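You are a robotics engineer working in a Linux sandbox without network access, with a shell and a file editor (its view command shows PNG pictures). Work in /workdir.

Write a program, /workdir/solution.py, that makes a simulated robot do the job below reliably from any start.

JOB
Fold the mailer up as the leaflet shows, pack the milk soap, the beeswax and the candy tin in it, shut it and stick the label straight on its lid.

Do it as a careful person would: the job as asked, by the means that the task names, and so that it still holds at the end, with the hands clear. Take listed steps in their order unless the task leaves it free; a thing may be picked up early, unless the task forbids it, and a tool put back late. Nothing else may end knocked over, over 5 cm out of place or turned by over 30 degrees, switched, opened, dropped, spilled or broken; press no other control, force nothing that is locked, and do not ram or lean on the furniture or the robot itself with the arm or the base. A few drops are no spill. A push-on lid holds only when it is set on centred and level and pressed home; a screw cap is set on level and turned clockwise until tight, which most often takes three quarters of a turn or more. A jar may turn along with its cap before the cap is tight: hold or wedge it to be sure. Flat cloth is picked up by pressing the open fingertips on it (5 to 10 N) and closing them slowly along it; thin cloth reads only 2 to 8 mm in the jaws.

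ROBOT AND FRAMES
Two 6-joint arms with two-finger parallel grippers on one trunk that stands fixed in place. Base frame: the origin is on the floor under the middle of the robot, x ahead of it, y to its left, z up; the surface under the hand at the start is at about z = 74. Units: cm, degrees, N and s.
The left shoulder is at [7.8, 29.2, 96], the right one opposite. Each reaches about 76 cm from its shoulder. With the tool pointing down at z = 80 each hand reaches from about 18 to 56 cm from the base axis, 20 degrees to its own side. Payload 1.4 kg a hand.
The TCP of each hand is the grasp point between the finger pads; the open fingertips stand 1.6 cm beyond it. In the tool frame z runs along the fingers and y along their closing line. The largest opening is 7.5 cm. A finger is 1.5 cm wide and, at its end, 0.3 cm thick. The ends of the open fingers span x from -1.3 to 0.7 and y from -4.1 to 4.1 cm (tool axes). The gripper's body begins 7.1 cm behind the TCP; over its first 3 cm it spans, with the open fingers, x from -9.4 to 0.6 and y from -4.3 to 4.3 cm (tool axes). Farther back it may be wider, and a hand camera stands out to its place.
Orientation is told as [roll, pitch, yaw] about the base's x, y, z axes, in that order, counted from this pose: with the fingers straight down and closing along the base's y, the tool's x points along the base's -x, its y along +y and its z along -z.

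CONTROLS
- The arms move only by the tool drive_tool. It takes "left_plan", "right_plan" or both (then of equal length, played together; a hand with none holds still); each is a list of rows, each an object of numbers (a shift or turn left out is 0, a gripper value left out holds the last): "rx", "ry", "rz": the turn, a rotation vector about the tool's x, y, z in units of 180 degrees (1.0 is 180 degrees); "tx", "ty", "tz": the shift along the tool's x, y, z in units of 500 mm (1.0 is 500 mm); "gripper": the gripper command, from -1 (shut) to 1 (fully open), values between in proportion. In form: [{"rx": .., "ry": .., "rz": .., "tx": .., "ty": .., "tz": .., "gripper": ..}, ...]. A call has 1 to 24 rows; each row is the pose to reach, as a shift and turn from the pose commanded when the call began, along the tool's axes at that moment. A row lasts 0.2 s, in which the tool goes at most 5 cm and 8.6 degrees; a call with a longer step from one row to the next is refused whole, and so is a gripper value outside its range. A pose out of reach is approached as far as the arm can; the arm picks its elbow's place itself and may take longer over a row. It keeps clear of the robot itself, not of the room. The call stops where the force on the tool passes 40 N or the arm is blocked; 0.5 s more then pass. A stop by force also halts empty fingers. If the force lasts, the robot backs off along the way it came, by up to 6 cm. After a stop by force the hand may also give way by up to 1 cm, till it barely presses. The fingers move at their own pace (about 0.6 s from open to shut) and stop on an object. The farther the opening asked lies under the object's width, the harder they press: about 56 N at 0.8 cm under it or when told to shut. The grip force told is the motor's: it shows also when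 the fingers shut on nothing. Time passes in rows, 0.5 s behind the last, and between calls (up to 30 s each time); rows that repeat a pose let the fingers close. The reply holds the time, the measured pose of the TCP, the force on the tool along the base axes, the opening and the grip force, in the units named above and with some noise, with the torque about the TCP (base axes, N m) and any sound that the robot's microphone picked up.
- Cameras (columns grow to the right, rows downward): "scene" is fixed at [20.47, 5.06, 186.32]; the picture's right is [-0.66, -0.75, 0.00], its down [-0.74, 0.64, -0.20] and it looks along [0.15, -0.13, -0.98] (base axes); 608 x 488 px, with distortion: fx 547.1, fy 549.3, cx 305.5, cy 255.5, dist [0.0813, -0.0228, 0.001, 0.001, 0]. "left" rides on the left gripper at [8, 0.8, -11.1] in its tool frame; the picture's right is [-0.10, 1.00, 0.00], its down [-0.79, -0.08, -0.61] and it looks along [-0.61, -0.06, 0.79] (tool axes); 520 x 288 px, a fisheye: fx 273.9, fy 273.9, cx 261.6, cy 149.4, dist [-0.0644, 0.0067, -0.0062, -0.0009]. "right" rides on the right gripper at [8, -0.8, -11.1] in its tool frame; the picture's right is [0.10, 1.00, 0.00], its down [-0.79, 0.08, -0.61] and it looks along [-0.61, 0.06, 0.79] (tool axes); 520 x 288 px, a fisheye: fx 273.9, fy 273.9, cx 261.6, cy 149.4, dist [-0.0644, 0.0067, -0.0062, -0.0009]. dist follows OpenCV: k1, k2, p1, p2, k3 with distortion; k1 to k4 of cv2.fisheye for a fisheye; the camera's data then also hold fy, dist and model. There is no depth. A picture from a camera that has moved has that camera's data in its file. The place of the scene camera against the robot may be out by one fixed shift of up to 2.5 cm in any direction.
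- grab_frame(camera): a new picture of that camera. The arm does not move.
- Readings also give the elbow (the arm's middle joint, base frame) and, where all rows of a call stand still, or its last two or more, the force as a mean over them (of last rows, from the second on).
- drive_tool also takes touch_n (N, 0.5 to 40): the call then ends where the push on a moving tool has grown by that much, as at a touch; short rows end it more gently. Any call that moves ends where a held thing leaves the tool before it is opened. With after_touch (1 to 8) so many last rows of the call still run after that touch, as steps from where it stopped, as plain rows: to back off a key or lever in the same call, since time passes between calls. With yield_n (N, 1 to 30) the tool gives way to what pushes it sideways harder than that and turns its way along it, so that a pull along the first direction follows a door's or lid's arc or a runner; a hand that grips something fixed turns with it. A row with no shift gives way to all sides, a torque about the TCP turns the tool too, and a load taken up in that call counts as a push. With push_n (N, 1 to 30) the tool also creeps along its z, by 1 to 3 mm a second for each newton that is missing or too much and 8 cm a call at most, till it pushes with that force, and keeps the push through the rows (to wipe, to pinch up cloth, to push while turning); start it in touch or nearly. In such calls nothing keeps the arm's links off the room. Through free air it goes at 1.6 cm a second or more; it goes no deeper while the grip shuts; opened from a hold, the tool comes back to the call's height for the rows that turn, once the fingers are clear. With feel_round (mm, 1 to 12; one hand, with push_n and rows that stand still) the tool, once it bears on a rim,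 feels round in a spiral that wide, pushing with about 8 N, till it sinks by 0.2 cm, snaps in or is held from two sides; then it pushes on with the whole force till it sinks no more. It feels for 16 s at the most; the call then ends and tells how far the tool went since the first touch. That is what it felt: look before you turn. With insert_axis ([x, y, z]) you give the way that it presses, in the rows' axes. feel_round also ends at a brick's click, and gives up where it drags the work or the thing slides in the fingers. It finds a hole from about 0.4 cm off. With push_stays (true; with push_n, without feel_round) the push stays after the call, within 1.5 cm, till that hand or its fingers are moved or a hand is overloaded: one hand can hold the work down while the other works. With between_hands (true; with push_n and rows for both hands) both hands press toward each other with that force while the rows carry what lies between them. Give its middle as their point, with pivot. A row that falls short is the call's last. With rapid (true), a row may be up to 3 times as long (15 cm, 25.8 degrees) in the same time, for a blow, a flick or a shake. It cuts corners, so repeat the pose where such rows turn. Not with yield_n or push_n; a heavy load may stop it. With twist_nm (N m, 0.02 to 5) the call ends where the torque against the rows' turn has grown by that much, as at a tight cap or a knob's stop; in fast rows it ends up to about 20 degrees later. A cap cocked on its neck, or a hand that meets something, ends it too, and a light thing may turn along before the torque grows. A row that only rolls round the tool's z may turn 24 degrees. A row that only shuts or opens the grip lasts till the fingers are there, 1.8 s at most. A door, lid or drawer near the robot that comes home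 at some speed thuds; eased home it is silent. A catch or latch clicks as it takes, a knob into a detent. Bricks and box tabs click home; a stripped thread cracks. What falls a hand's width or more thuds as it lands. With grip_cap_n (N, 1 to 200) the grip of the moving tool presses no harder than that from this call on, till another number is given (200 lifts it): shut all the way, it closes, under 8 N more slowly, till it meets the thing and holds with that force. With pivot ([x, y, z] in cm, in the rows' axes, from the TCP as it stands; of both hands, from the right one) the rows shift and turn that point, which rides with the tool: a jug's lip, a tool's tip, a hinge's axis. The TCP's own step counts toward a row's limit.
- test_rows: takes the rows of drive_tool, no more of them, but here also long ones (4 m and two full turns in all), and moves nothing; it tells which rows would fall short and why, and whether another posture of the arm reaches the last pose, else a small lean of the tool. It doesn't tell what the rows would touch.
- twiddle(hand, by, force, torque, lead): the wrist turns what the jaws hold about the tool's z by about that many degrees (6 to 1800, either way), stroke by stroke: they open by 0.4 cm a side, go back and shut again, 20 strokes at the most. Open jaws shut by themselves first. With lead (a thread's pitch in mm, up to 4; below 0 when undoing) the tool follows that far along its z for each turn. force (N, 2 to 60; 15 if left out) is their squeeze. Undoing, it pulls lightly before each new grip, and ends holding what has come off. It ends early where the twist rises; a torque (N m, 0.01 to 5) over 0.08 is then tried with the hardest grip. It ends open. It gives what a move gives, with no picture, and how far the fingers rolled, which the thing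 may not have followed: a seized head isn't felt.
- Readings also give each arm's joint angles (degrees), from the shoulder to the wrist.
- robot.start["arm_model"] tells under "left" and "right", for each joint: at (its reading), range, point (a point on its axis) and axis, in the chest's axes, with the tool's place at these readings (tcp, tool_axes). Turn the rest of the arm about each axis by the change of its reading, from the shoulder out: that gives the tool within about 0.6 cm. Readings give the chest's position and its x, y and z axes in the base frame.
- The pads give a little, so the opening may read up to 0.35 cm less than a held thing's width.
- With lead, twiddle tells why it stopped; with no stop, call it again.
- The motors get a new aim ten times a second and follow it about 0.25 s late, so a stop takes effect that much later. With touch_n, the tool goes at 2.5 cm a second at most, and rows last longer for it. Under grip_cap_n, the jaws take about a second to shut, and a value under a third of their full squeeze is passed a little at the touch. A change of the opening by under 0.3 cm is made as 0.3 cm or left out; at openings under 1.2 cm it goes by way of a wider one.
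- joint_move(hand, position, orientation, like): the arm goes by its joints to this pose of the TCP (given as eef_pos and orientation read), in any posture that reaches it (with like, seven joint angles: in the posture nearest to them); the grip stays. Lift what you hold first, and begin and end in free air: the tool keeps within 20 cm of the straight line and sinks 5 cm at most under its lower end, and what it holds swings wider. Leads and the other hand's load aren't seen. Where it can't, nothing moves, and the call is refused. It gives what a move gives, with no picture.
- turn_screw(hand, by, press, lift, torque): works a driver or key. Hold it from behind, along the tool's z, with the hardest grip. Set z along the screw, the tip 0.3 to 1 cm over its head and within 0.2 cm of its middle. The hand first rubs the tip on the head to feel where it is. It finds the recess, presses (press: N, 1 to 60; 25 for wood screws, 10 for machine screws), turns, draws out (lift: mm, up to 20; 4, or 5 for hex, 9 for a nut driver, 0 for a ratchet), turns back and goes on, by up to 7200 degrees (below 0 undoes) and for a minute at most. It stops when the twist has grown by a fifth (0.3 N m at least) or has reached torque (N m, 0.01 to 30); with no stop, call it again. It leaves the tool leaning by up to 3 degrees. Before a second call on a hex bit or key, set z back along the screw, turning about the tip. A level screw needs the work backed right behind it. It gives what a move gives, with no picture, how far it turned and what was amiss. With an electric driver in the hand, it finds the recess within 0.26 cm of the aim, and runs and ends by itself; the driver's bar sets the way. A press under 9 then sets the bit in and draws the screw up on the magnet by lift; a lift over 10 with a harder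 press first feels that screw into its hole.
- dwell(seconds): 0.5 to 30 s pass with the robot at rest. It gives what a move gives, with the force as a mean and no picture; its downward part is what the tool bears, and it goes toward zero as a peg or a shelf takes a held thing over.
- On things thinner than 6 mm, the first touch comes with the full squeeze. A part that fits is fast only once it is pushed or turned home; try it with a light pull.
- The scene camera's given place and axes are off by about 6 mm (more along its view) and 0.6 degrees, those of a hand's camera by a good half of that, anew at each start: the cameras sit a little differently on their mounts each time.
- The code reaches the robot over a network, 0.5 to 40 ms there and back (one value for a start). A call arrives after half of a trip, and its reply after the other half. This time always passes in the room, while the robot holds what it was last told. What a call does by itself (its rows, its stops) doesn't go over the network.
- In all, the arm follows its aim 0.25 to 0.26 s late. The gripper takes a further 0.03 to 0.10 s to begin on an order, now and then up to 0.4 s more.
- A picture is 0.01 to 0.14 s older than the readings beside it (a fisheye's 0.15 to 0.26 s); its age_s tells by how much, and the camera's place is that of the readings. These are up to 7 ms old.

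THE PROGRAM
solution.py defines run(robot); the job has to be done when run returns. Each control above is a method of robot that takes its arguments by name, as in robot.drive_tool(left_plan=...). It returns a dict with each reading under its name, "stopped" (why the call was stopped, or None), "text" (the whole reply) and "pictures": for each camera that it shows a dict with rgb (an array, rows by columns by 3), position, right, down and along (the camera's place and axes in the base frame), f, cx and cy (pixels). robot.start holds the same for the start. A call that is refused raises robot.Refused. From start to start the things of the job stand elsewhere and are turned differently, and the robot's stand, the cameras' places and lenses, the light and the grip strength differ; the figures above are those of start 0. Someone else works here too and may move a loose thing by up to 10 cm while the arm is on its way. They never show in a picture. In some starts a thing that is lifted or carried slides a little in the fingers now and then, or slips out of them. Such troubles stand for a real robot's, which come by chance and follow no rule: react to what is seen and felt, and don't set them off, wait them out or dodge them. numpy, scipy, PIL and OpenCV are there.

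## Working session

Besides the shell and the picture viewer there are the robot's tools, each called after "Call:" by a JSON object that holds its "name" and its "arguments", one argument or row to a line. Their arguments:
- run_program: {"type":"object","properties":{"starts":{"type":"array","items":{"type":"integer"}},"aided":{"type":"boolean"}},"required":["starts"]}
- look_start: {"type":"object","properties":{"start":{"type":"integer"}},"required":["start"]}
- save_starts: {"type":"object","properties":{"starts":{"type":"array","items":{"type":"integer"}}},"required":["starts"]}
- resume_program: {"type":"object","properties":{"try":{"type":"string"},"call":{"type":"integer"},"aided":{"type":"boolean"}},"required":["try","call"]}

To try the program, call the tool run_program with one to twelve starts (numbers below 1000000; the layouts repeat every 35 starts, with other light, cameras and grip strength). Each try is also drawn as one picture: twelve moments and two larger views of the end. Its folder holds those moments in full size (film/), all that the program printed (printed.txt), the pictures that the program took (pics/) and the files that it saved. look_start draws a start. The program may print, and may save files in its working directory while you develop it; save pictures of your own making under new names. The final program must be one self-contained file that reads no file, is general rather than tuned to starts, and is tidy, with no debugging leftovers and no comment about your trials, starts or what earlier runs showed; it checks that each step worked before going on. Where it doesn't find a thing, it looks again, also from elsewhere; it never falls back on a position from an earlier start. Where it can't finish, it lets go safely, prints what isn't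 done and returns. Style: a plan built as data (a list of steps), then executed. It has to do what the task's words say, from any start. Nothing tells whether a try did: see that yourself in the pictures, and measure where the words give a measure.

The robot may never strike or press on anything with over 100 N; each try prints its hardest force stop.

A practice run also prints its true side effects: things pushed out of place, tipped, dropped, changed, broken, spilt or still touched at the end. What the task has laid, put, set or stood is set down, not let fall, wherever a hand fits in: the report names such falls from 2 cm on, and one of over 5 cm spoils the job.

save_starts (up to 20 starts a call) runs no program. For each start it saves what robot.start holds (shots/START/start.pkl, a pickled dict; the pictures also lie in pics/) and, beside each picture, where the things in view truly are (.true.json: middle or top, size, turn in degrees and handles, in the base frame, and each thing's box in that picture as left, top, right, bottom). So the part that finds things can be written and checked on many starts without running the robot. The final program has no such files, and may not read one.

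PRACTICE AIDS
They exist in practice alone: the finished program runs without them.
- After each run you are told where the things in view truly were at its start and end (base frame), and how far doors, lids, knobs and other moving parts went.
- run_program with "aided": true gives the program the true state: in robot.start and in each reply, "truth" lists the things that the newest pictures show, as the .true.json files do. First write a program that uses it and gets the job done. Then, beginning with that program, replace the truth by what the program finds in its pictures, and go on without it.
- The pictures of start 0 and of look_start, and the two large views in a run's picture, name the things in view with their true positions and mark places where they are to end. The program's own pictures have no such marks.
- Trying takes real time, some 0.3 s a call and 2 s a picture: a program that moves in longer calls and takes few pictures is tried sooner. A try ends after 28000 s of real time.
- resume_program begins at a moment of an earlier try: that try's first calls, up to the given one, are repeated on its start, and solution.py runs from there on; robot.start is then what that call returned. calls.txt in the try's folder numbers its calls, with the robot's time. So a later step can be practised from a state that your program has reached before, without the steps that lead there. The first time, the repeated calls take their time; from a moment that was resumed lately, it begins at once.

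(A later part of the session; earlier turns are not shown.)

```bash
cd /workdir; cat src/40_scripts.py | head -330
```

```text
# ---------------------------------------------------------------- scripts

# The entries of a script:
Move = namedtuple('Move', 'goals step turn hold options')   # straight through the hands' goals
Travel = namedtuple('Travel', 'hand goal')                  # by a free path; no goal: to rest
Scoop = namedtuple('Scoop', 'hand ahead moves undo')        # repeated till the edge is caught
Seat = namedtuple('Seat', 'moves')                          # left out once a click has been heard
Wait = namedtuple('Wait', 'seconds')
Folded = namedtuple('Folded', 'angles')                     # where the creases should now stand
Glance = namedtuple('Glance', '')                           # the mailer must not have moved
Holding = namedtuple('Holding', 'hand least most')          # the opening must lie in this range

# One hand's hold on the mailer while the other works: the scripts to take it, to bear down on
# it and to leave it.
Hold = namedtuple('Hold', 'hand take bear leave')


def both(goals, step=4.0, turn=6.5, hold=0, **options):
    return Move(goals, step, turn, hold, options)


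def move(hand, *goals, **how):
    return both({hand: list(goals)}, **how)


def shifted(goal, shift):
    return goal._replace(point=goal.point + shift)


def pushing(goal, force):
    return goal._replace(force=np.array(force, float))


def placed_goal(site, goal):
    """A goal given in the frame of a site, in the room's frame."""
    axes, origin = frame(site)
    return goal._replace(point=apply(axes, goal.point) + origin, axes=axes @ goal.axes,
                         force=apply(axes, goal.force))


def pointing(point, along, camera_side, width=0.0, force=ZERO):
    z = unit(along)
    x = unit(camera_side - dot(camera_side, z)[..., None] * z)
    axes = np.stack([x, np.cross(z, x), z], -1)
    return Goal(np.array(point, float), axes, width, np.array(force, float), ZERO)


def leaning(point, toward, tilt, width=0.0, force=ZERO):
    """Fingers down and tilted so that they point toward a bearing, the camera trailing."""
    c, s = cos_sin(np.asarray(tilt, float)[..., None])
    return pointing(point, s * heading(toward) - c * UP, -heading(toward), width, force)


def stance(origin, ahead, near):
    """Goals for a hand that works along `ahead` (u), with its camera on the `near` side (v).
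    `tilt` lays the hand back against u and `lean` toward v; `finger` picks the leading (1) or
    trailing (-1) pad as the contact and `corner` a point along its end."""
    origin, basis = np.array([*origin, 0.0]), np.c_[ahead, near, UP]
    handedness = round(np.linalg.det(basis))
    upright = np.array([[0, 1, 0], [1, 0, 0], [0, 0, -1.0]])

    def goal(u, v, z, tilt=0, lean=0, yaw=0, spin=0, width=0.0, force=ZERO, finger=0, corner=0):
        axes = rot(yaw * UP) @ rot(-tilt * Y) @ rot(-lean * X) @ rot(spin * UP) @ upright
        return Goal(origin + basis @ [u, v, z], basis @ axes * [1, handedness, 1], width,
                    basis @ force, np.array([corner, finger * width / 2 * handedness, 0]))
    return goal


def side_stance(hand, y=WALL_Y):
    return stance((0, SIGN[hand] * y), -SIGN[hand] * Y, -X)


def press(hand, goal, force, height):
    """Come down on a point from a height and bear on it."""
    return [move(hand, shifted(goal, UP * height), shifted(goal, UP)),
            move(hand, goal, pushing(goal, force), step=0.4)]


def bearing_down(hand, goal):
    """Build up a goal's force so slowly that the robot does not take the arm for blocked."""
    shares = np.linspace(1, 0, int(norm(goal.force) / 1.5) + 1)[::-1]
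    return move(hand, *[pushing(goal, share * goal.force) for share in shares])


def scoop(hand, at, length, v):
    """Get a finger under a flat panel whose edge lies at u = -length: its pad lifts the edge by
    friction, and the hand then rolls back about a corner of the pad till the edge slides up it."""
    def pad(u, z, force=ZERO, pose=(7, 0, 10)):
        return at(u - length, v - 0.7, z, *pose, width=3.8, force=force, finger=-1, corner=-0.7)

    down, push = (0, 0, -4), (5, 0, 0.3)
    moves = [move(hand, pad(-1.2, 3), pad(-1.2, 1.2)),
             move(hand, pad(-1.2, 0), pad(-1.2, 0, down), pad(0.1, 0, down), pad(0.1, 0, (5, 0, -4)),
                  pad(0.1, 0, push), pad(0.2, 1.3, push), step=0.4),
             move(hand, pad(0.2, 1.3, push, (15, 20, 10)), pad(0.2, 1.3, push, (38, 23, -2)), turn=5),
             move(hand, at(1.5 - length, v, 1.2, 48, 10, width=3.8, finger=-1), step=0.6)]
    undo = move(hand, pad(-1.5, 1.5, pose=(40, 10, 0)), pad(-2, 3))
    return [Travel(hand, pad(-1.2, 4)), Scoop(hand, pad(1, 0).point - pad(0, 0).point, moves, undo)]


def arc(at, v, radius, tilts, **pose):
    """Goals behind a wall that is hinged at u = 0 and stands at some angle."""
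    def goal(angle, push=0.0):
        c, s = cos_sin(angle)
        return at(-radius * c - 0.45 * s, v, radius * s - 0.45 * c + CARD / 2,
                  np.interp(angle, *tilts), force=(push * s, 0, push * c), **pose)
    return goal


def swing(hand, behind, start, end, push):
    angles = np.linspace(start, end, 9)[1:]
    return move(hand, behind(start), *[behind(a, push) for a in angles], step=1.2, hold=2)


def glide(hand, behind, start, end):
    return move(hand, *[behind(a) for a in np.linspace(start, end, 6)], step=2)


def crease(hand, behind, start, standing):
    """Fold a wall far over and hold it there, so that it springs back to about upright."""
    meeting = max(start, standing - 8)
    return [glide(hand, behind, start, meeting), swing(hand, behind, meeting, 131, 5.5),
            move(hand, behind(140, 10.5), behind(148, 13), step=1.2, hold=2), Wait(6),
            glide(hand, behind, 148, 75)]


# Notches in the left half of the flat blank's outline that take a fingertip: x, y and the way out.
FRONT_NOTCH, BACK_NOTCH, THUMB_NOTCH = (-6.3, 14.8, 135), (6.3, 14.8, 45), (-11.7, 0, 180)
WING_NOTCH, TUCK_NOTCH = (12.5, 10.8, 75), (23.4, 8.3, 50)
NOTCH_PAIRS = [(np.multiply(a, [1, side, side]), np.multiply(b, [1, -side, -side]))
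               for a, b in ((BACK_NOTCH, FRONT_NOTCH), (WING_NOTCH, FRONT_NOTCH),
                            (TUCK_NOTCH, FRONT_NOTCH), (BACK_NOTCH, THUMB_NOTCH),
                            (WING_NOTCH, THUMB_NOTCH), (TUCK_NOTCH, THUMB_NOTCH),
                            (FRONT_NOTCH, BACK_NOTCH), (FRONT_NOTCH, WING_NOTCH),
                            (WING_NOTCH, WING_NOTCH)) for side in (1, -1)]
NOTCH_APPROACH = [(2, 5, 0, 0), (2, 1.2, 0, 0)]
TRAILING_REACH = 44.5   # beyond this a fingertip leads its wrist, and digs in if it slides outward


def in_notches(arms, notches, spin, site, out=0.0, z=0.0, squeeze=2.5, down=3.0):
    """In the room's frame: the left and the right fingertip in two notches of the blank."""
    points = at_site(site, np.array([(x, y, z) + out * heading(way) for x, y, way in notches]))
    points, goals = np.moveaxis(points, -2, 0), {}
    for hand, point, opposite in zip(HANDS, points, points[::-1]):
        away = point - arms[hand].shoulder
        tilt = np.clip(2.25 * (norm(away[..., :2]) - TRAILING_REACH), 0, 44) - 7
        goal = leaning(point + 0.011 * (abs(tilt[..., None]) - 12) * UP, bearing(away), tilt, 0.0,
                       squeeze * unit(opposite - point) - down * UP)
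        goals[hand] = goal._replace(axes=goal.axes @ rot(SIGN[hand] * spin * UP))
    return goals


def slide_blank(grip, sites):
    """Take the flat blank through the sites between two fingertips that slide on the table."""
    def through(*poses, **how):
        goals = [grip(*pose) for pose in poses]
        return both({hand: [goal[hand] for goal in goals] for hand in HANDS}, **how)

    first, last = sites[0], sites[-1]
    sliding = through(*[(site,) for site in sites[1:]], step=1.5, hold=1)
    for hand, goals in sliding.goals.items():
        ways = unit(np.diff([goal.point for goal in [grip(first)[hand], *goals]], axis=0))
        goals[:] = [pushing(goal, goal.force + 2.3 * way) for goal, way in zip(goals, ways)]
    high, low = NOTCH_APPROACH
    return [*[Travel(*pair) for pair in grip(first, *high).items()], Glance(), through((first, *low)),
            through((first, 2, 0, 0, 0), (first, 2, 0, 0, 3), (first, 0, 0, 4, 3), step=0.5), sliding,
            through((last, 0, 0, 0, 3), (last, 0.6, 0, 0, 0), (last, 1.1, 2, 0, 0), step=1),
            through((last, 1.1, 6, 0, 0))]


# For the front and back walls the mailer lies across the robot, its lid to the left.
AT_FRONT, AT_BACK = stance((-WALL_X, 0), X, Y), stance((WALL_X, 0), -X, Y)
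FROM_FRONT, FROM_BACK = stance((0, 0), X, Y), stance((0, 0), -X, Y)


def lift_front_wall():
    far = FROM_BACK(-10, 3, CARD, 30, spin=90, width=7.5)
    near = FROM_BACK(-1, 3, CARD, 35, spin=90, width=7.5)
    behind = arc(AT_FRONT, 3, 4.9, ([0, 60], [48, 42]), width=3.8, finger=-1)
    return [Travel('left', shifted(far, 4 * UP)), Glance(), *press('left', far, (-2, 0, -16), 4),
            *scoop('right', AT_FRONT, 6.45, 3),
            move('left', far, shifted(far, 2 * UP), step=1), *press('left', near, (-2, 0, -22), 2),
            swing('right', behind, 15, 58, 5), glide('right', behind, 58, 20),
            move('right', *[AT_FRONT(u, 3, z, 48, width=3.8, finger=-1)
                            for u, z in ((-9, 2), (-10, 6))]),
            move('left', near, shifted(near, 5 * UP)), Folded({'front': 25})]


def base_hold():
    goal = FROM_FRONT(-2.5, 0, CARD, 54)
    out = [FROM_FRONT(u, 0, z, 54) for u, z in ((-2.5, 1), (-6, 6), (-14, 7))]
    return Hold('right', [Travel('right', shifted(goal, 6 * UP)), Glance()],
                press('right', goal, (1, 0, -22), 6), [move('right', goal, *out, step=2.5)])


def lift_back_wall():
    """Raise the back wall by the far end of the lid till a finger fits behind it."""
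    def under_tuck(angle, push=0.0):
        sag = min(1, angle / 20)
        x, _, z = on_panel('tuck', {'back': angle, 'lid': 14 * sag, 'tuck': 4 * sag}, 26.3, 0, -0.4)
        c, s = cos_sin(angle + 16)
        return AT_BACK(WALL_X - x, 0, z, np.interp(angle, [0, 100], [48, 30]), 22, width=4.5,
                       finger=-1, force=(push * s, 0, push * c))

    return [*scoop('left', AT_BACK, 23.35, 0),
            move('left', *[under_tuck(a, 1.3) for a in np.linspace(5, 110, 12)], step=2.5, hold=2),
            move('left', *[under_tuck(a) for a in np.linspace(95, 48, 4)],
                 AT_BACK(-20, 0, 21, 40, 25, width=4.5, finger=-1), AT_BACK(-22, 0, 12, 55, 25)),
            Folded({'back': 50})]


def fold_back_wall(standing=50):
    behind = arc(AT_BACK, 0, 5.3, ([40, 90, 135, 160], [62, 50, 25, 15]), lean=15)
    return [Travel('left', AT_BACK(-15, 0, 7, 62, 20)), move('left', AT_BACK(-12, 0, 6, 62, 15)),
            *crease('left', behind, 32, standing),
            move('left', AT_BACK(-9, 0, 6, 45, 15), AT_BACK(-16, 0, 12, 35, 15)),
            Folded({'back': 83})]


def fold_front_wall(standing=25):
    """The finger pushes beside the thumb notch, and in line with the one that holds the base."""
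    inside = FROM_BACK(-2, 1.5, CARD, 3, 18)
    behind = arc(AT_FRONT, 2, 5.1, ([30, 130], [55, 54]))
    return [Travel('left', FROM_BACK(3, 2, 9, 3, 22)), Glance(),
            move('left', FROM_BACK(3, 1.5, 3, 3, 18)), *press('left', inside, (-2, 0, -20), 2),
            Travel('right', AT_FRONT(-9, 2, 4, 55)), move('right', AT_FRONT(-8, 2, 1, 55)),
            *crease('right', behind, 12, standing), move('right', AT_FRONT(-10, 2, 9, 45)),
            Folded({'front': 85}),
            move('left', inside, shifted(inside, 2 * UP), FROM_BACK(1, 2, 10, 3, 22))]


# From here on the mailer faces the robot, and one hand holds it by the front wall.
def wall_grip(hand, z=3.8, width=0.0):
    return stance((-WALL_X, 0), X, SIGN[hand] * Y)(0, 4, z, 0, 28, width=width)


def wall_hold(hand):
    grip = wall_grip(hand)
    take = [Travel(hand, wall_grip(hand, 10, 4)), Glance(), move(hand, wall_grip(hand, width=4)),
            move(hand, grip, hold=3, grip_cap_n=200), Holding(hand, 0.08, 0.8), Folded({'front': 90})]
    leave = [move(hand, grip), move(hand, wall_grip(hand, width=3), hold=2),
             move(hand, wall_grip(hand, 10, 3))]
    return Hold(hand, take, [move(hand, grip, pushing(grip, -18 * UP), step=0.5)], leave)


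def by_front_wall(hand, sites, out=0.0):
    return {hand: placed_goal(sites, wall_grip(hand, 3.8 + 2 * out, out))}


def carry(hand, sites):
    """In the room's frame: lift the front wall a little and take the mailer through the sites."""
    first, last = (placed_goal(site, wall_grip(hand)) for site in (sites[0], sites[-1]))
    lifted = [placed_goal(site, wall_grip(hand, 4.6)) for site in sites]
    return [move(hand, first, *lifted, last, step=1.5, turn=5), Holding(hand, 0.08, 0.8)]


def fold_ears(hand):
    """The back ear is pushed low and near its crease, because its wall gives way; for the front
    ear the hand leans away from the lid's wing."""
    at, script = side_stance(hand, EAR_Y), []
    for k, name, near, z, poses in ((-1, 'back', 3.4, 2.5, ([56, 55, 45], [12, 30, 40], [0, -15, -22])),
                                    (1, 'front', 4.1, 3.0, ([50, 55, 54], [0, 17, 10], [0, -12, -5]))):
        def behind(angle, push=0.0, radius=None):
            (c, s), radius = cos_sin(angle), radius or np.interp(angle, [-45, 30], [4.2, near])
            normal = np.array([s, -k * c, 0])
            point = np.array([-radius * c, k * (5.75 - radius * s), z]) - 0.6 * normal
            return at(*point, *[np.interp(angle, [0, 90, 155], p) for p in poses],
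                      force=push * normal)

        script += [Travel(hand, at(-11, k * 11, 4, 48, 10 - 12 * k)), move(hand, behind(-62)),
                   move(hand, *[behind(a, 10.2 / near) for a in np.linspace(-45, 155, 12)],
                        step=1.5, hold=12),
                   move(hand, behind(120), behind(75), behind(65, radius=7), step=2.5),
                   Folded({f'{hand} {name} ear': 85})]
    return script


def right_back_wall(hand):
    """Folding the ears knocks the back wall outward; push it upright again by the lid's wing."""
    def behind(x, lean, u=-2.2, push=0.0):
        return side_stance(hand, EAR_Y)(u, -x, 11.5, 56, lean, force=(0, push, 0))

    return [Travel(hand, behind(14, 25, -7.5)), move(hand, behind(14, 25)),
            move(hand, behind(9, 10), behind(4.6, -2, push=2.4), step=1.5, hold=4),
            move(hand, behind(9, 10), behind(9, 10, -8)), Folded({'back': 87})]


def lift_side_wall(hand):
    at = side_stance(hand)
    behind = arc(at, 1, 10.5, ([0, 100], [48, 30]), lean=22, width=4.5, finger=-1)
    return [*scoop(hand, at, 13.47, 0.4), swing(hand, behind, 8, 100, 1.8),
            glide(hand, behind, 100, 35),
            move(hand, at(-13, 1, 8, 45, 22, width=4.5, finger=-1),
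                 at(-17, 1, 7, 58, 22, width=3)), Folded({hand + ' outer': 45})]


def astride(hand, z, width=0.0, push=0.0, v=1.0):
    return side_stance(hand)(0.35, v, z, 0, 26, width=width, force=-push * UP)


def seat_tabs(hand):
    """Stroke down the doubled wall with a light pinch till its tabs enter their slots."""
    strokes = [Seat([move(hand, astride(hand, 1.3, 2), astride(hand, 3.6, 2), step=1.5, hold=1),
                     move(hand, astride(hand, 3.6), hold=6, grip_cap_n=squeeze),
                     move(hand, astride(hand, 3.2, push=push - 2), astride(hand, 1.5, push=push),
                          step=0.4, hold=2)])
               for squeeze, push in ((9, 11), (9, 12), (13, 16), (9, 12), (18, 20))]
    return [*strokes, move(hand, astride(hand, 1.5), astride(hand, 1.5, 3), hold=2),
            move(hand, astride(hand, 10, 3, v=4), grip_cap_n=200)]


def roll_side_wall(hand, curled=False):
    """The leading finger rolls the inner wall over while the trailing one backs the outer wall.
    A wall that has sprung back `curled` is pushed upright by the trailing finger instead."""
    at = side_stance(hand)
    behind = arc(at, 1, 10.5, ([0, 100], [58, 58]), lean=22, width=3, finger=1)
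    script = [Travel(hand, at(-15, 1, 7, 58, 22, width=3)),
              move(hand, at(-12, 1, 5, 58, 22, width=3, finger=1)),
              swing(hand, behind, 32, 90, 1.8)]
    stages = [(25, 58, 7.4), (45, 54, 7.4), (70, 46, 7.4), (90, 38, 7.4), (115, 28, 6.2),
              (135, 18, 4.8), (155, 8, 3.2)]
    if curled:
        outside, upright = (at(u, 1, z, 50, 24, width=7.4, finger=-1, force=(push, 0, 0))
                            for u, z, push in ((-10, 3, 0), (-0.7, 3.8, 4)))
        script = [Folded({hand + ' top': 60, hand + ' inner': 45}), Travel(hand, outside),
                  move(hand, upright, step=1.2, hold=2)]
        stages = stages[3:]
    for angle, tilt, width in stages:
        c, s = cos_sin(angle)
        push = 3 * min(1, (180 - angle) / 60)
```

```bash
cd /workdir; cat src/40_scripts.py | tail -n +331
```

```text
        goal = at(0.3 + 4.6 * s - 0.2 * c, 1, 6.6 + 4.6 * c, tilt, 26, width=width, finger=1,
                  force=(push * c, 0, -push * s))
        script += [move(hand, goal, step=1.2, hold=2), Folded(side_folded(hand))]
    return [*script, move(hand, astride(hand, 1.2, 4), step=0.8),
            move(hand, astride(hand, 1.2), hold=4), *seat_tabs(hand)]


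def reseat_tabs(hand):
    return [Travel(hand, astride(hand, 10, 4, v=4)), move(hand, astride(hand, 2.4, 4), step=1.5),
            *seat_tabs(hand)]


def click_side_wall(hand):
    top = side_stance(hand)(0.35, 0.5, 6.9, 0, 8, spin=90)
    return [Travel(hand, shifted(top, 3 * UP)), Glance(), *press(hand, top, -14 * UP, 3),
            move(hand, pushing(top, -24 * UP), hold=3), move(hand, top, shifted(top, 3 * UP))]


def item_grip(item, lean, back=0.0):
    """In an item's frame: the open fingers on either side of it, or drawn back from there."""
    goal = leaning(0.8 * UP, 0, lean, item.width + 2.4)
    return shifted(goal, -back * goal.axes[:, 2])


def held(item):
    return Holding('left', item.width - 0.7, item.width + 0.5)


def pick_up(item, lean, squeeze):
    shut = item_grip(item, lean)._replace(width=0.0)
    return [move('left', item_grip(item, lean, 2.5)), move('left', item_grip(item, lean), step=0.8),
            move('left', shut, hold=6, grip_cap_n=squeeze), held(item),
            move('left', shifted(shut, 3 * UP), step=0.8), held(item)]


def set_down(item, lean):
    shut = item_grip(item, lean)._replace(width=0.0)
    return [Travel('left', shifted(shut, 3 * UP)), held(item), move('left', shut, step=0.7, hold=1),
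            move('left', item_grip(item, lean), hold=3), move('left', item_grip(item, lean, 6))]


def rake(item, tilt, camera_side):
    """Reach over a far item, with x pointing away from the shoulder, and draw it nearer."""
    at = stance((0, 0), X, camera_side * Y)
    beyond = item.length / 2 + item.height * np.tan(np.radians(tilt)) + 0.5
    return [Travel('left', at(beyond - 2, 0, 5, tilt)),
            *press('left', at(beyond, 0, 0, tilt), -2 * UP, 3),
            move('left', at(beyond - 15, 0, 0, tilt, force=-2 * UP), step=1.5),
            move('left', at(beyond - 13, 0, 1, tilt), at(beyond - 13, 0, 6, tilt))]


def put_in(item, lean):
    hand, (y, nudged) = 'left', item.place

    def at(y, z, width=0.0, x=0.8):
        return leaning([x, y, z], 0, lean, width)

    script = [Travel(hand, at(15, 4.5, x=-3)), Glance(), held(item),
              move(hand, at(14.5, 9.6, x=-2), at(y, 9.6, x=-1), at(y, 8), step=3), held(item),
              move(hand, at(y, 3), step=1.5), held(item),
              move(hand, at(y, 1.05), step=0.6, hold=2),
              move(hand, at(y, 1, item.width + 0.7), hold=3),
              move(hand, at(y, 3.3, item.width + 0.7), step=1.2)]
    end = at(y, 9.5, item.width + 0.7, -1)
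    if nudged != y:
        side, half = np.sign(y), item.width / 2
        beside, touching = y - side * (half + 1.5), nudged - side * (half + 0.35)
        end = at(beside, 9.5, x=-1)
        script += [move(hand, at(y, 3.4), at(beside, 3.4), hold=1),
                   move(hand, at(beside, 1.1), at(touching, 1.1), at(beside, 1.3), step=0.7)]
    return script + [move(hand, end)]


WING_SLANT = {'left': 37, 'right': 33}   # unlike, so that the wrists pass above one another


def wing_grip(hand, wing, lid, width=0.0, out=0.0, reach=3.9):
    axes, shift = fold_panels({'back': 89, 'lid': lid + 1, hand + ' wing': wing})[hand + ' wing']
    c, s = cos_sin(WING_SLANT[hand])
    along = np.array([-c, -SIGN[hand] * s, 0])
    point = np.array([LID_HINGE + 6.3, SIGN[hand] * (WING_Y + reach), 0]) - out * along
    return pointing(axes @ point + shift, axes @ along, axes @ [-s, SIGN[hand] * c, 0], width)


def across_lid(lean, tilt=25):
    """The axes of the right hand with its fingers down and closing along the mailer's x."""
    return rot(-lean * Y) @ rot(tilt * X) @ np.array([[0, -1, 0], [-1, 0, 0], [0, 0, -1.0]])


def straddle(lid, tuck, radius, push=0.0, lean=10, tilt=25, widest=6.0):
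    """The right hand astride the lid's front crease, its nearer pad on the tuck flap."""
    angles, width = {'back': 90, 'lid': lid, 'tuck': tuck}, widest
    point = on_panel('tuck', angles, TUCK_HINGE + radius, 0, -CARD / 2)
    if tuck > 52:
        c, s = cos_sin(lid)
        depth = (on_panel('lid', angles, 20, 0, -CARD / 2) - point) @ [c, 0, s]
        width = float(np.clip(depth / cos_sin(lid - lean)[0], 0, 7.5))
    c, s = cos_sin(lid + tuck)
    return Goal(point, across_lid(lean, tilt), width, -push * np.array([c, 0, s]), Y * width / 2)


def over_flap(lid, tuck, height, y=-2):
    """The right hand just above the tuck flap, where it keeps the lid from springing back."""
    goal = straddle(lid, tuck, 4.5, tilt=45, widest=min(2 + tuck / 10, 6))
    return shifted(goal, [0, y, height])


def on_lid(lid, push=0.0, width=7.4, lean=0):
    """The right hand's farther pad on the lid."""
    point = on_panel('lid', {'back': 90, 'lid': lid}, LID_HINGE + 6.9, 0, -CARD / 2)
    return Goal(point, across_lid(lean), width, -push * UP, -Y * width / 2)


def lid_stop(x, y, z, push=0.0, toward=35, pitch=27):
    """The left fingertip on the left wall, where it bars the wing and holds the box down."""
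    c, s = cos_sin(pitch)
    return pointing([x, y, z], c * heading(-toward) - s * UP, heading(-90 - toward), 0.0,
                    -push * UP)


STOP_APPROACH = lid_stop(-6, 12.5, 9.5, toward=40)


def fold_wings(lid, tuck, twisted):
    """Pinch both wings, twist them in and lower the lid by them till they are inside the walls.
    The lid would spring back, so the right hand goes above it before the left one lets go."""
    def approach(hand):
        share = np.clip(twisted[hand] / 40, 0, 1)
        return Travel(hand, wing_grip(hand, twisted[hand], lid, 3.5, 4.5 * share, 9.5 - 5.6 * share))

    def wings(*poses, width=0.0, **how):
        return both({hand: [wing_grip(hand, max(wing, twisted[hand]), max(low, min(lid, 8)), width)
                            for wing, low in poses] for hand in HANDS}, **how)

    def let_go(hand):
        return [move(hand, wing_grip(hand, 92, 42, 1.4), hold=2),
                move(hand, wing_grip(hand, 92, 42, 1.4, 4.5), step=1.5)]

    pinched = [Holding(hand, 0.08, 0.8) for hand in HANDS]
    return [*map(approach, HANDS), Glance(), wings((0, lid), width=3.5, step=1.2),
            wings((0, lid), hold=3, grip_cap_n=200), *pinched,
            wings((15, -4), (30, -4), (45, -2), turn=5, hold=1),
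            wings((60, 1), (75, 5), (88, 10), (95, 16), turn=5, hold=1),
            Folded({'lid': 5, 'left wing': 52, 'right wing': 52}), *pinched,
            wings((95, 24), (95, 30), turn=5, hold=1), wings((94, 36), (92, 42), turn=5, hold=1),
            Folded({'lid': 38, 'left wing': 89, 'right wing': 89}), *let_go('right'),
            move('right', shifted(wing_grip('right', 92, 42, 1.4, 4.5), -8 * Y),
                 over_flap(42, tuck, 3, -12), over_flap(42, tuck, 3)),
            move('right', over_flap(42, tuck, 0.75), step=1),
            *let_go('left'), move('left', STOP_APPROACH)]


def reach_flap(lid, tuck):
    """Bring the hands to where folding the wings leaves them."""
    return [Travel('right', over_flap(lid, tuck, 3)), Glance(), Travel('left', STOP_APPROACH),
            move('right', over_flap(lid, tuck, 0.75), over_flap(42, tuck, 0.75), step=1)]


def fold_tuck(tuck):
    """The left fingertip bars the lid's way while the right hand folds the flap over."""
    stages, radii, pushes = np.array([(8, 5.1, 3.5), (22, 5.1, 5.5), (36, 5.1, 6), (50, 5, 6.5),
                                      (65, 4.9, 6.5), (80, 4.7, 6), (95, 4.5, 5), (112, 4.2, 4)]).T

    def folding(lid, tuck, push=None):
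        return straddle(lid, tuck, np.interp(tuck, stages, radii),
                        np.interp(tuck, stages, pushes) if push is None else push,
                        np.interp(tuck, [80, 124], [10, 20]), np.interp(tuck, [0, 60], [40, 25]))

    return [move('left', lid_stop(-5.6, 9, 8.2), lid_stop(-4.3, 7.2, 7.5), lid_stop(-3.5, 6.9, 6.4),
                 lid_stop(-3.5, 6.9, 6.4, 9), step=0.6),
            move('right', folding(42, tuck, 1), folding(46, tuck + 8, 3.5), step=0.7, hold=1),
            *[move('right', folding(47, stage), step=0.7, hold=1)
              for stage in stages if stage > tuck + 12],
            Folded({'tuck': 70})]


def lower_flap():
    """With flap and lid between the fingers, lower the flap into the box."""
    def lowering(lid, tuck, push=3.5):
        goal = straddle(lid, tuck, 4, lean=max(20, lid + tuck / 2 - 92))
        return pushing(shifted(goal, 0.25 * X), -push * UP)

    return [move('right', lowering(47, 122, 2), hold=1),
            move('left', lid_stop(-3.6, 6.9, 6.4), lid_stop(-4.6, 7.6, 7.3),
                 lid_stop(-5.4, 9.8, 8.2), lid_stop(-4, 16, 10, 0, 30, 35), step=1),
            Travel('left', None),
            *[move('right', lowering(*stage), step=0.6, hold=1)
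              for stage in ((50, 122), (55, 122), (60, 120), (64, 118), (68, 118))],
            *[move('right', on_lid(lid, 5.5, width, lean), step=0.6, hold=2)
              for lid, width, lean in ((72, 4.4, 22), (76, 4.6, 12), (80, 6, 4))]]


def press_lid():
    return [*[move('right', on_lid(*stage), step=0.6, hold=2)
              for stage in ((86, 6), (90, 6), (90, 14))],
            move('right', on_lid(90), shifted(on_lid(90), 4 * UP)), Folded(SHUT_BOX)]


def raise_lid(angles):
    """Hook the right hand under the side of a flap that has stayed outside, and lift the lid."""
    lid, (c, s) = angles['lid'], cos_sin(angles['lid'] + angles['tuck'] - 5)
    along = rot(82 * UP) @ rot(18 * Y) @ X

    def hook(lid, gap, out=0.0, push=0.0):
        point = on_panel('tuck', {**angles, 'lid': lid}, TUCK_HINGE + 4.4, -6, gap) - out * along
        goal = pointing(point, along, np.cross([c, 0, s], along), 4.5, push * UP)
        return goal._replace(offset=-2.25 * Y)

    on_wall = lid_stop(-4.6, 9.1, 6.9)
    return [Travel('left', shifted(on_wall, 2 * (UP + Y))), Glance(),
            *press('left', on_wall, -8 * UP, 1.5),
            Travel('right', hook(lid, 1.2, 6)), move('right', hook(lid, 1.2), step=1),
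            move('right', *[hook(a, 0.3, push=1.5) for a in np.linspace(lid, 43, 5)], step=0.8, hold=3),
            move('right', hook(45, 1.2), hook(45, 1.2, 6), step=1.2), Folded({'lid': 40}),
            move('left', on_wall, shifted(on_wall, 2 * (UP + Y)))]


# How the right hand holds the label: turned by `yaw` in the label's plane, its camera to one `side`.
LabelHold = namedtuple('LabelHold', 'yaw side')
PINCH_DEPTH, LABEL_SAG = 1.5, 7


def label_grip(hold, point, pitch, width=0.0):
    """The lower pad under a point near the free end of a label that slopes down along x."""
    slope, s = rot(pitch * Y), cos_sin(hold.yaw)[1]
    goal = pointing(point + slope @ [-0.6 * abs(s), -1.6 * s, 0], slope @ heading(hold.yaw),
                    slope @ heading(hold.yaw + 90 * hold.side), width)
    return goal._replace(offset=-hold.side * width / 2 * Y)


def peel_label(hold, pitch, pull):
    """In the frame of the label on its feeder: bend its overhanging end up with the lower pad
    till it lies in line with the fingers, pinch it and draw it off."""
    def grip(bent, width=0.0, below=0.0, back=0.0):
        edge = np.array([-1.5, 0, FEEDER_SIZE[2] + 0.2]) - 3 * rot(bent * Y) @ X
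        goal = label_grip(hold, edge + rot(pitch * Y) @ [PINCH_DEPTH, 0, -below], pitch, width)
        return shifted(goal, -back * goal.axes[:, 2])

    off = ((0, 1), (0.5, 1.8), (0.5 + 0.3 * pull, 2.8), (0.5 + pull, 4.5), (0.5 + pull, 8))
    return [Travel('right', grip(0, 4, -1, 6)),
            move('right', grip(0, 4, 1.1, 3.5), grip(0, 4, 1.1), step=1, hold=1),
            move('right', grip(0, 4), grip(pitch / 2, 2.8), grip(pitch, 1.4), step=0.5, hold=2),
            move('right', grip(pitch), hold=4, grip_cap_n=200),
            move('right', *[shifted(grip(pitch), z * UP - x * X) for x, z in off], step=1)]


def dab(x, y, z=0.0, width=0.0):
    return leaning([x, y, LID_TOP + z], -90, 36, width)


def label_over_lid(pitch, height):
    """Where the label is pinched, and its axes and middle, when its far end is this high."""
    axes, half = rot((pitch + LABEL_SAG) * Y), LABEL_SIZE[0] / 2
    middle = np.array([half - 0.3, 0, LID_TOP + height]) - half * axes[:, 0]
    return middle - (half - PINCH_DEPTH) * axes[:, 0], axes, middle


def lay_label(hold, pitch):
    """Set the label's far end on the lid, lay it down, hold it there and slide the fingers off."""
    def over(height):
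        return label_grip(hold, label_over_lid(pitch, height)[0], pitch)

    laid, opened = (label_grip(hold, np.array([-2.9, 0, LID_TOP + 1]), pitch, width)
                    for width in (0.0, 1.3))
    return [Travel('right', over(3)), move('right', over(0), over(-1.1), laid, step=0.7, hold=1),
            Travel('left', dab(3, 0, 3)), *press('left', dab(3, 0), -6 * UP, 3),
            move('right', opened, hold=3), move('right', shifted(opened, -4.5 * X), step=0.6),
            move('right', shifted(opened, 4 * UP - 6 * X)), Travel('right', None),
            move('left', dab(3, 0), dab(3, 0, 2))]


def press_label():
    script = [Travel('left', dab(2, 0, 2.5, 3.4))]
    for x, y in product((2, -2), (-2.2, 0, 2.2)):
        on, over = dab(x, y, 0, 3.4), dab(x, y, 1.3, 3.4)
        script.append(move('left', over, on, pushing(on, -10 * UP), on, over, step=0.8))
    return script + [move('left', dab(-2, 2.2, 4, 3.4))]
```

```bash
cd /workdir; cat src/50_planner.py
```

```text
# ---------------------------------------------------------------- rehearsing and placing

def stack(goals):
    return Goal(*map(np.array, zip(*goals)))


def interpolate(starts, goals, step, turn):
    """Tracks of equal length from each hand's start through its goals."""
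    tracks, starts = {hand: [] for hand in goals}, dict(starts)
    for ends in zip(*goals.values()):
        legs, count = [], 1
        for hand, b in zip(goals, ends):
            a, starts[hand] = starts[hand], b
            if a.width == b.width:
                a = a._replace(point=a.point + a.axes @ (b.offset - a.offset), offset=b.offset)
            spin = turn_between(a.axes, b.axes)
            count = max(count, norm(b.point - a.point) / step, norm(spin) / turn,
                        norm(b.force - a.force) / 4, abs(b.width - a.width) / 2)
            legs.append((hand, a, b, spin))
        for f in np.linspace(0, 1, int(np.ceil(count - 1e-6)) + 1)[1:]:
            for hand, a, b, spin in legs:
                mixed = Goal(*[p + f * (q - p) for p, q in zip(a, b)])
                tracks[hand].append(mixed._replace(axes=a.axes @ rot(f * spin)))
    return tracks


def moments(script):
    """Where the hands are in the course of a script, without those that differ little."""
    now, kept = {}, []

    def note():
        last = kept[-1] if kept else {}
        if now and (set(now) != set(last) or any(
                norm(g.point - last[h].point) + norm(turn_between(g.axes, last[h].axes)) / 4
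                + norm(g.force - last[h].force) / 2 > 2 for h, g in now.items())):
            kept.append(dict(now))

    for entry in script:
        if isinstance(entry, Travel):
            now[entry.hand] = entry.goal
            now = {hand: goal for hand, goal in now.items() if goal}
            note()
        moves = entry.moves if isinstance(entry, (Scoop, Seat)) else [entry]
        for goals in [m.goals for m in moves if isinstance(m, Move)]:
            tracks = interpolate({h: now.get(h, goals[h][0]) for h in goals}, goals, 2, 8)
            for row in zip(*tracks.values()):
                now.update(zip(tracks, row))
                note()
    return kept


def in_batches(function, values, size):
    return np.concatenate([function(values[k:k + size]) for k in range(0, len(values), size)])


def walk_back(previous, node):
    """The nodes of a shortest path, from its start to this node."""
    chain = [node]
    while previous[chain[0]] >= 0:
        chain.insert(0, previous[chain[0]])
    return chain


def block_distance(points, site, size):
    """Distance of points from a block that stands on the table."""
    axes, origin = frame(site)
    local = (points - origin) @ axes - UP * size[2] / 2
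    return norm(np.maximum(abs(local) - np.divide(size, 2), 0))


class Room:
    """What the arms and the mailer have to keep clear of, and the reckoning of how well they do.
    Every `slack` is a margin in about cm: below zero the thing cannot be done."""
    TRUNK_FRONT, TRUNK_TOP = 16.6, 86.0

    def __init__(self):
        self.arms = {hand: Arm(hand) for hand in HANDS}
        self.near, self.right, self.left = 0.0, -80.0, 80.0
        self.leaflet = np.array([200.0, 0, 0])   # the middle of its foot, and the foot's slope
        self.label, self.items = None, {}
        self.site, self.angles, self.card = None, FLAT, KDTree([ZERO])

    def place_mailer(self, site, angles):
        self.site, self.angles = site, angles
        self.card = KDTree(at_site(site, surface_points(angles)))

    def surroundings(self):
        """The part of the table that the mailer and the hands round it take up."""
        return KDTree(self.site[:2] + 14 * heading(np.arange(0, 360, 10.0))[:, :2])

    def off_leaflet(self, points):
        x, y, z = np.moveaxis(points - [*self.leaflet[:2], TABLE], -1, 0)
        return np.maximum(0.87 * (self.leaflet[2] * y - x) + 0.45 * z, abs(y) - 23)

    def distance(self, points):
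        """Distance of points from the feeder, the leaning leaflet and the walls."""
        distance = np.minimum(self.off_leaflet(points), 68 - abs(points[..., 1]))
        if self.label is None:
            return distance
        feeder = self.label + np.r_[heading(self.label[2])[:2] * (FEEDER_BEHIND_LABEL - 1.2), 0]
        return np.minimum(distance, block_distance(points, feeder, FEEDER_SIZE + 2.4 * X))

    def clearance(self, hull, parts=slice(None)):
        around = (self.distance(hull_points(hull, 4)).min(-1) - HULL_RADIUS)[..., parts].min(-1)
        above = (hull[..., 2].min(-1) - TABLE - HULL_RADIUS)[..., PAST_FINGERS].min(-1)
        return np.minimum(around - 0.5, above + 0.5)

    def loose_clearance(self, hull, without=None, leeway=0.0):
        """How far hulls keep from the mailer, and from the items but for some leeway."""
        points = hull_points(hull, 6)
        distance = self.card.query(points, distance_upper_bound=10)[0]
        for name in self.items.keys() - {without}:
            apart = block_distance(points, self.items[name], ITEMS[name][:3])
            distance = np.minimum(distance, apart + leeway)
        return (distance.min(-1) - HULL_RADIUS).min(-1)

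    def trunk_clearance(self, hull):
        outside = np.maximum(hull[..., 0] - self.TRUNK_FRONT, hull[..., 2] - self.TRUNK_TOP)
        return (outside.min(-1) - HULL_RADIUS).min(-1) - 1.3

    def hand_slack(self, hand, goal, parts=slice(None)):
        """The slack of one arm at goals in the room's frame, and its true and commanded hulls."""
        arm = self.arms[hand]
        q, reach = arm.joints(goal)
        sent = q + arm.preload(q, goal)
        true, told = arm.hull(arm.posture(q), goal.width), arm.hull(arm.nominal(sent), goal.width)
        bent = (np.minimum(q, sent)[..., 2] - FOREARM_KINK - 12) / 6
        off_table = goal.point[..., 0] - self.near - 0.5 + 5 * np.maximum(
            goal.point[..., 2] - TABLE - 1, 0)
        slacks = [reach + 0.5, bent, (joint_slack(sent) - 1) / 3, (joint_slack(q) - 1) / 3,
                  self.clearance(true, parts), self.trunk_clearance(told), off_table]
        return np.min(np.broadcast_arrays(*slacks), 0), true, told

    def hands_slack(self, goals, parts=slice(None)):
        """The slack of one hand, or of both and between them, at goals in the room's frame."""
        slacks, *hulls = zip(*[self.hand_slack(*pair, parts) for pair in goals.items()])
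        slack = np.min(slacks, 0)
        if len(goals) == 2:
            uncrossed = goals['left'].point[..., 1] - goals['right'].point[..., 1] + 8
            slack = np.minimum(slack, uncrossed / 4)
            alive = slack > -1
            for left, right in hulls * alive.any().item():
                slack[alive] = np.minimum(slack[alive], hull_gap(left[alive], right[alive]) + 0.3)
        return slack

    def slack(self, rows, sites, parts=slice(None)):
        """The slack of a script's moments (columns) with its frame at each of the sites."""
        sites = np.atleast_2d(np.asarray(sites, float))
        slack = np.zeros((len(sites), len(rows)))
        for hands in {frozenset(row) for row in rows}:
            columns = [k for k, row in enumerate(rows) if row.keys() == hands]
            goals = {hand: stack([rows[k][hand] for k in columns]) for hand in hands}
            slack[:, columns] = in_batches(
                lambda some: self.hands_slack({hand: placed_goal(some[:, None], goal)
                                               for hand, goal in goals.items()}, parts),
                sites, 1500 // len(columns) + 1)
        return slack

    def mailer_slack(self, sites):
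        """How well the mailer stands on the table at the sites, clear of the things round it."""
        card, base = surface_points(self.angles, 4.0), np.c_[PANELS['base'].outline, np.zeros(4)]
        around = in_batches(lambda some: self.distance(at_site(some, card)).min(-1), sites, 300)
        return np.minimum(around - 0.7, at_site(sites, base)[..., 0].min(-1) - self.near)


def course(arm, start, end, shares):
    """Goals on the way between postures; the fingertips go evenly round the shoulder."""
    def polar(q):
        tip = arm.posture(q).tip - arm.shoulder
        return np.stack([bearing(tip), norm(tip[..., :2]), tip[..., 2]], -1)

    shares = shares[:, None]
    swing, radius, height = ((1 - shares) * polar(start) + shares * polar(end)).T
    points = arm.shoulder + radius[:, None] * heading(swing) + height[:, None] * UP
    axes = arm.posture(start + shares * (end - start)).axes
    return Goal(points, axes, np.zeros(len(shares)), 0 * points, 0 * points)


def find_way(room, hand, start, goal, other_hulls, seed):
    """A short track through free air: the cheapest chain of courses between scattered stops.
    The courses from a stop are examined only once that stop lies on the best chain so far."""
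    arm, random = room.arms[hand], np.random.default_rng(seed)

    def toll(track):
        slack, *hulls = room.hand_slack(hand, track._replace(width=max(start.width, goal.width)))
        free = np.min([room.loose_clearance(hulls[0]), room.clearance(hulls[0]) + 1,
                       track.point[:, 2] - TABLE,
                       *[hull_gap(*pair) - 0.5 for pair in zip(hulls, other_hulls)]], 0)
        return (0.3 * np.maximum(3.5 - free, 0) ** 2 + 30 * np.maximum(0.7 - free, 0)
                + 200 * np.maximum(0.2 - slack, 0))

    ends, resting = arm.joints(stack([start, goal]))[0], arm.joints(arm.parked(45))[0]
    stops = course(arm, *ends, np.clip(random.uniform(-1, 2, 150), 0, 1))
    scatter = random.uniform([-16, -16, -2], [8, 16, 26], (150, 3)) - 6 * stops.axes[..., 2]
    stops = shifted(stops, scatter * random.uniform(0.15, 1, (150, 1)))
    q = np.r_[ends, [resting], arm.joints(stops)[0][np.argsort(toll(stops) // 2, stable=True)[:45]]]
    tips = arm.posture(q).tip
    rows = np.maximum(norm(tips[:, None] - tips) / 4.2, abs(q[:, None] - q).max(-1) / 7)
    cost, unseen, chain = rows + 1, set(range(len(q))), [0, 1]
    while unseen & set(chain):
        stop = min(unseen & set(chain))
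        unseen.remove(stop)
        if unseen:
            counts = (2 * rows[stop, list(unseen)]).astype(int) + 1
            others = np.repeat(list(unseen), counts)
            shares = np.concatenate([(np.arange(count) + 0.5) / count for count in counts])
            cost[stop] += np.bincount(others, toll(course(arm, q[stop], q[others], shares)), len(q))
            cost[:, stop] = cost[stop]
        chain = walk_back(dijkstra(cost, indices=0, return_predecessors=True)[1], 1)
    legs = [course(arm, q[a], q[b], np.linspace(0, 1, int(rows[a, b]) + 2)[1:])
            for a, b in zip(chain, chain[1:])]
    track = Goal(*map(np.concatenate, zip(*legs)))
    widths = np.linspace(start.width, goal.width, len(track.point) + 1)[1:]
    return [*map(Goal._make, zip(*track._replace(width=widths)))][:-1] + [goal]


class Routes:
    """The cheapest ways to take the mailer anywhere else. A grip gives the hands' goals with the
    mailer at a site; on the way it may be changed for another, by way of its `approaches`."""
    STEP, SHAPE = np.array([2.5, 2.5, 12.0]), np.array([15, 21, 31])
    REGRIP, DIGGING, FAILURE = 5, 5, 25

    def __init__(self, room, grips, approaches, failures):
        self.corner = np.r_[(room.site[:2] - [22, -22]) % self.STEP[:2] + [22, -22],
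                            room.site[2] - 180]
        self.sites = self.corner + self.STEP * np.indices(self.SHAPE).reshape(3, -1).T
        standing = room.mailer_slack(self.sites)
        crowding = np.where(standing > min(-3, room.mailer_slack(room.site[None])[0] - 1),
                            3 * np.maximum(1.5 - standing, 0) ** 2, np.inf)
        self.tolls = np.array([self.toll(room, grip, (), crowding) for grip in grips])
        *held, free = np.arange((len(grips) + 1) * len(self.sites)).reshape(-1, *self.SHAPE)
        links = []
        for grip, nodes, toll, failed in zip(grips, held, self.tolls, failures):
            regrip = np.max([self.toll(room, grip, pose, toll) for pose in approaches], 0)
            regrip += self.REGRIP + self.FAILURE * failed
            links += [(nodes, free, regrip), (free, nodes, regrip)]
            digs = np.stack([np.maximum(norm((goal.point - room.arms[hand].shoulder)[:, :2])
                                        - TRAILING_REACH, 0) * (goal.force[:, 2] < 0)
                             for hand, goal in grip(self.sites).items()], -1)
            for axis, way in product(range(3), (1, -1)):
                a, cost, dig = (np.moveaxis(v, axis, 0)[::way] for v in (
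                    nodes, toll.reshape(self.SHAPE), digs.reshape(*self.SHAPE, -1)))
                digging = self.DIGGING * np.maximum(dig[1:] - dig[:-1], 0).sum(-1)
                links.append((a[:-1], a[1:], (cost[:-1] + cost[1:]) / 2 + digging))
        a, b, cost = (np.concatenate([part.ravel() for part in parts]) for parts in zip(*links))
        a, b, cost = (part[np.isfinite(cost)] for part in (a, b, cost))
        graph = sparse.csr_matrix((cost, (a, b)), 2 * [free.max() + 1])
        costs, self.previous = dijkstra(graph, True, free.flat[self.cell(room.site)], True)
        self.costs = costs[free.ravel()]

    def toll(self, room, grip, pose, base):
        """What it costs at each site, beyond a base cost, to have the hands in this grip."""
        def cost(sites):
            goals = grip(sites, *pose)
            slack, tilt = room.hands_slack(goals), sum(1 + g.axes[:, 2, 2] for g in goals.values())
            return np.where(slack > -1, 1 + 8 * tilt + 2 * np.maximum(2 - slack, 0) ** 2
                            + 100 * np.maximum(0.4 - slack, 0), np.inf)

        toll, passable = base.copy(), np.isfinite(base)
        if passable.any():
            toll[passable] += in_batches(cost, self.sites[passable], 1500)
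        return toll

    def cell(self, sites):
        offsets = sites - self.corner
        offsets[..., 2] %= 360
        cells = np.clip(np.round(offsets / self.STEP).astype(int), 0, self.SHAPE - 1)
        return np.ravel_multi_index(cells.T, self.SHAPE)

    def cost(self, sites):
        return self.costs[self.cell(sites)]

    def legs(self, target):
        """The way to the target as (number of the grip, sites) for each grip that it takes."""
        free = len(self.tolls)
        chain = walk_back(self.previous, free * len(self.sites) + self.cell(target))
        if len(chain) == 1:
            chain = [self.tolls[:, self.cell(target)].argmin() * len(self.sites) + self.cell(target)]
        grips, cells = np.divmod(chain, len(self.sites))
        changes = np.flatnonzero(np.diff(grips)) + 1
        legs = [(grip, self.sites[some]) for grip, some
                in zip(grips[np.r_[0, changes]], np.split(cells, changes)) if grip != free]
        grip, sites = legs.pop()
        legs.append((grip, np.r_[sites, [[*target[:2], sites[-1, 2] + wrap(target[2] - sites[-1, 2])]]]))
        return [(grip, self.straightened(grip, sites)) for grip, sites in legs]

    def straightened(self, grip, sites):
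        way, at = [sites[0]], 0
        while at < len(sites) - 1:
            for to in range(len(sites) - 1, at, -1):
                count = int(2 * abs((sites[to] - sites[at]) / self.STEP).max()) + 2
                line = np.linspace(sites[at], sites[to], count)
                tolls = [self.tolls[grip, self.cell(way)].max() for way in (line, sites[at:to + 1])]
                if tolls[0] <= tolls[1] + 1:
                    break
            way, at = way + list(line[1:]), to
        return np.array(way)


def choose_site(room, rows, facing, routes):
    """The site near which a script has the most slack, if it is not too far to get to; and that
    slack. The script's moments are tried on all sites only once they have proved to be tight."""
    steps = np.array([2.0, 2.0, 6.0])
    shape = (13, 22, 11)
    sites = [32, -16, facing - 30] + steps * np.indices(shape).reshape(3, -1).T
    cost = routes.cost(sites)
    if not np.isfinite(cost).any():
        raise Trouble('the hands find no way to move the mailer')
    slack, tried = np.clip(room.mailer_slack(sites), -3, 1), set()
    while True:
        nearby = ndimage.uniform_filter(slack.reshape(shape), 3, mode='nearest').ravel()
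        best = np.argmax(slack + nearby - 0.005 * cost - 0.002 * abs(sites[:, 2] - facing))
        around = sites[best] + np.r_[[ZERO], np.diag(steps), -np.diag(steps)]
        tight = set(room.slack(rows, around).argmin(1)) - tried
        if not tight:
            return sites[best], slack[best]
        tried |= tight
        alive = slack > -3
        slack[alive] = room.slack([rows[k] for k in tight], sites[alive]).min(1).clip(-3, slack[alive])


def trodden(room, tracks):
    """The points of the table that the hands come near on their (hand, goals)."""
    points = []
    for hand, goals in tracks:
        hull = hull_points(room.hand_slack(hand, goals)[1], 4)
        points.append(hull[hull[..., 2] - HULL_RADIUS[:, None] < TABLE + 3.5])
    return np.concatenate(points)


def choose_grip(room, name, leans):
    """The item's site, turned the way that the left hand can take it, and the hand's lean."""
    item, site = ITEMS[name], room.items[name]
    turns = np.arange(0, 360, 15 if item.length == item.width else 180)
    choices = [(site + turn * UP, lean) for turn, lean in product(turns, leans)]
    goals = stack([placed_goal(site, item_grip(item, lean, back))
                   for site, lean in choices for back in (0, 3, 5.5, 8)])
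    slack, hull, _ = room.hand_slack('left', goals)
    slack = np.minimum(slack, room.loose_clearance(hull, name, 1.3) - 0.6).reshape(-1, 4).min(1)
    outward = bearing(site - room.arms['left'].shoulder)
    awkward = [abs(lean - 30) / 50 + abs(wrap(site[2] - outward)) / 300 for site, lean in choices]
    best = np.argmax(np.minimum(slack, 1.5) - awkward - 10 * (slack < 0))
    return choices[best] if slack[best] >= 0 else None


def first_roomy(choices, slack_of):
    """The first choice that has slack enough, or else the one with the most; and its slack."""
    best = None, -np.inf
    for choice in choices:
        best = max(best, (choice, slack_of(choice)), key=lambda pair: pair[1])
        if best[1] >= 0.3:
            break
    return best


def choose_rake(room, name):
    """The site of a far item, turned away from the shoulder, and the script that draws it nearer."""
    site = np.r_[room.items[name][:2], bearing(room.items[name] - room.arms['left'].shoulder)]

    def slack_of(script):
        goals = placed_goal(site, stack([row['left'] for row in moments(script)]))
        slack, hull, _ = room.hand_slack('left', goals)
        return np.minimum(slack, room.loose_clearance(hull, name, 3)).min()

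    scripts = [rake(ITEMS[name], *way) for way in product((25, 35, 45, 55, 62), (1, -1))]
    return site, first_roomy(scripts, slack_of)[0]


def choose_laying(room, hold):
    """The pitch at which the label is laid on the lid in this hold, and the slack."""
    return first_roomy((30, 35, 25, 42, 20),
                       lambda pitch: room.slack(moments(lay_label(hold, pitch)), room.site).min())


def choose_peeling(room, failures):
    """A hold in which the label can be laid, and the pitch and the pull to peel it off with."""
    slacks = {hold: choose_laying(room, hold)[1]
              for hold in map(LabelHold._make, product(range(-30, 31, 10), (-1, 1)))}
    holds = [hold for hold, slack in slacks.items() if slack >= min(0.2, max(slacks.values()))]
    ways = sorted(product(holds, range(12, 53, 8), (8, 4, 1)),
                  key=lambda way: abs(way[0].yaw) / 2 + abs(way[1] - 22) - way[2] + 20 * failures[way[:2]])
    return first_roomy(ways, lambda way: room.slack(moments(peel_label(*way)), room.label,
                                                    PAST_FINGERS).min())[0]


def choose_parking(room, name, lean, busy, overview):
    """A place for an item off the busy part of the table, where it is easily taken up again."""
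    places = np.array(list(product(np.arange(room.near + 6, room.near + 42, 2),
                                   np.arange(22, room.left - 6, 2), [TABLE])))
    sites = np.c_[places[:, :2], bearing(places - room.arms['left'].shoulder)]
    rows = [{'left': item_grip(ITEMS[name], angle, back)} for angle in (lean, 30)
            for back in (0, 3, 5.5, 8)]
    apart = [norm(places[:, :2] - site[:2]) - 9.5 for other, site in room.items.items() if other != name]
    fit_for_it = np.min([room.slack(rows, sites).min(1), room.card.query(places)[0] - 7, *apart], 0)
    score = (np.minimum(busy.query(places[:, :2])[0], 9) + 10 * np.minimum(fit_for_it - 0.5, 0)
             + np.minimum(overview.margin(places) - 25, 0).clip(-20) / 10 + 0.1 * places[:, 1] - 0.03 * norm(places[:, :2] - room.items[name][:2]))
    return sites[score.argmax()]


def viewing(arm, aim, toward, zenith, distance, spin, off_axis=28):
    """Goals at which a hand's camera looks at a point past the open fingers."""
    view = leaning(aim, toward, zenith).axes
    axes = view @ rot(np.multiply.outer(spin, UP)) @ rot(off_axis * Y)
    points = aim - np.asarray(distance)[..., None] * view[..., 2] - apply(axes, arm.seat)
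    return Goal(points, axes, 7.5 + 0 * points[..., 0], 0 * points, 0 * points)


def overlook(room, hand, aim, toward=0, zenith=10, distance=42):
    """A view of a point that comes as near as may be to this bearing and angle from the zenith."""
    ways = np.array(list(product(range(-90, 121, 30), (10, 25, 40, 55), [distance], range(-180, 180, 30))))
    goals = viewing(room.arms[hand], np.array(aim), *ways.T, off_axis=20)
    slack, hull, _ = room.hand_slack(hand, goals)
    amiss = abs(ways[:, :2] - [toward, zenith]) @ [zenith / 6000, 0.01]
    best = np.argmax(np.minimum(slack, room.loose_clearance(hull) - 2).clip(max=2) - amiss)
    return Goal(*(part[best] for part in goals))


def choose_views(room, hand, aim, count, taken):
    """Views of a point from postures unlike one another and unlike those already taken."""
    arm, random = room.arms[hand], np.random.default_rng(len(taken))
    goals = viewing(arm, aim, *random.uniform([-180, 0, 29, -180], [180, 52, 40, 180], (3000, 4)).T)
    slack, hull, _ = room.hand_slack(hand, goals)
    q = arm.joints(goals)[0]
    free = np.flatnonzero((slack > 2.5) & (goals.point[:, 2] > TABLE + 12)
                          & ((arm.sign * hull[..., 1]).min((-1, -2)) > -20))
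    if len(free) < count:
        raise Trouble(f'the {hand} hand finds no view of the table')
    scale, chosen = 1 / q[free].std(0), []
    for _ in range(count):
        others = np.array([arm.joints(arm.parked(0))[0], *taken, *q[chosen]])
        novelty = norm((q[free, None] - others) * scale).min(1)
        detour = abs(q[free] - (q[chosen[-1]] if chosen else others[0])).max(1)
        chosen.append(free[np.argmax(novelty - np.maximum(detour - 70, 0) / 20)])
    return [Goal(*(part[k] for part in goals)) for k in chosen]
```

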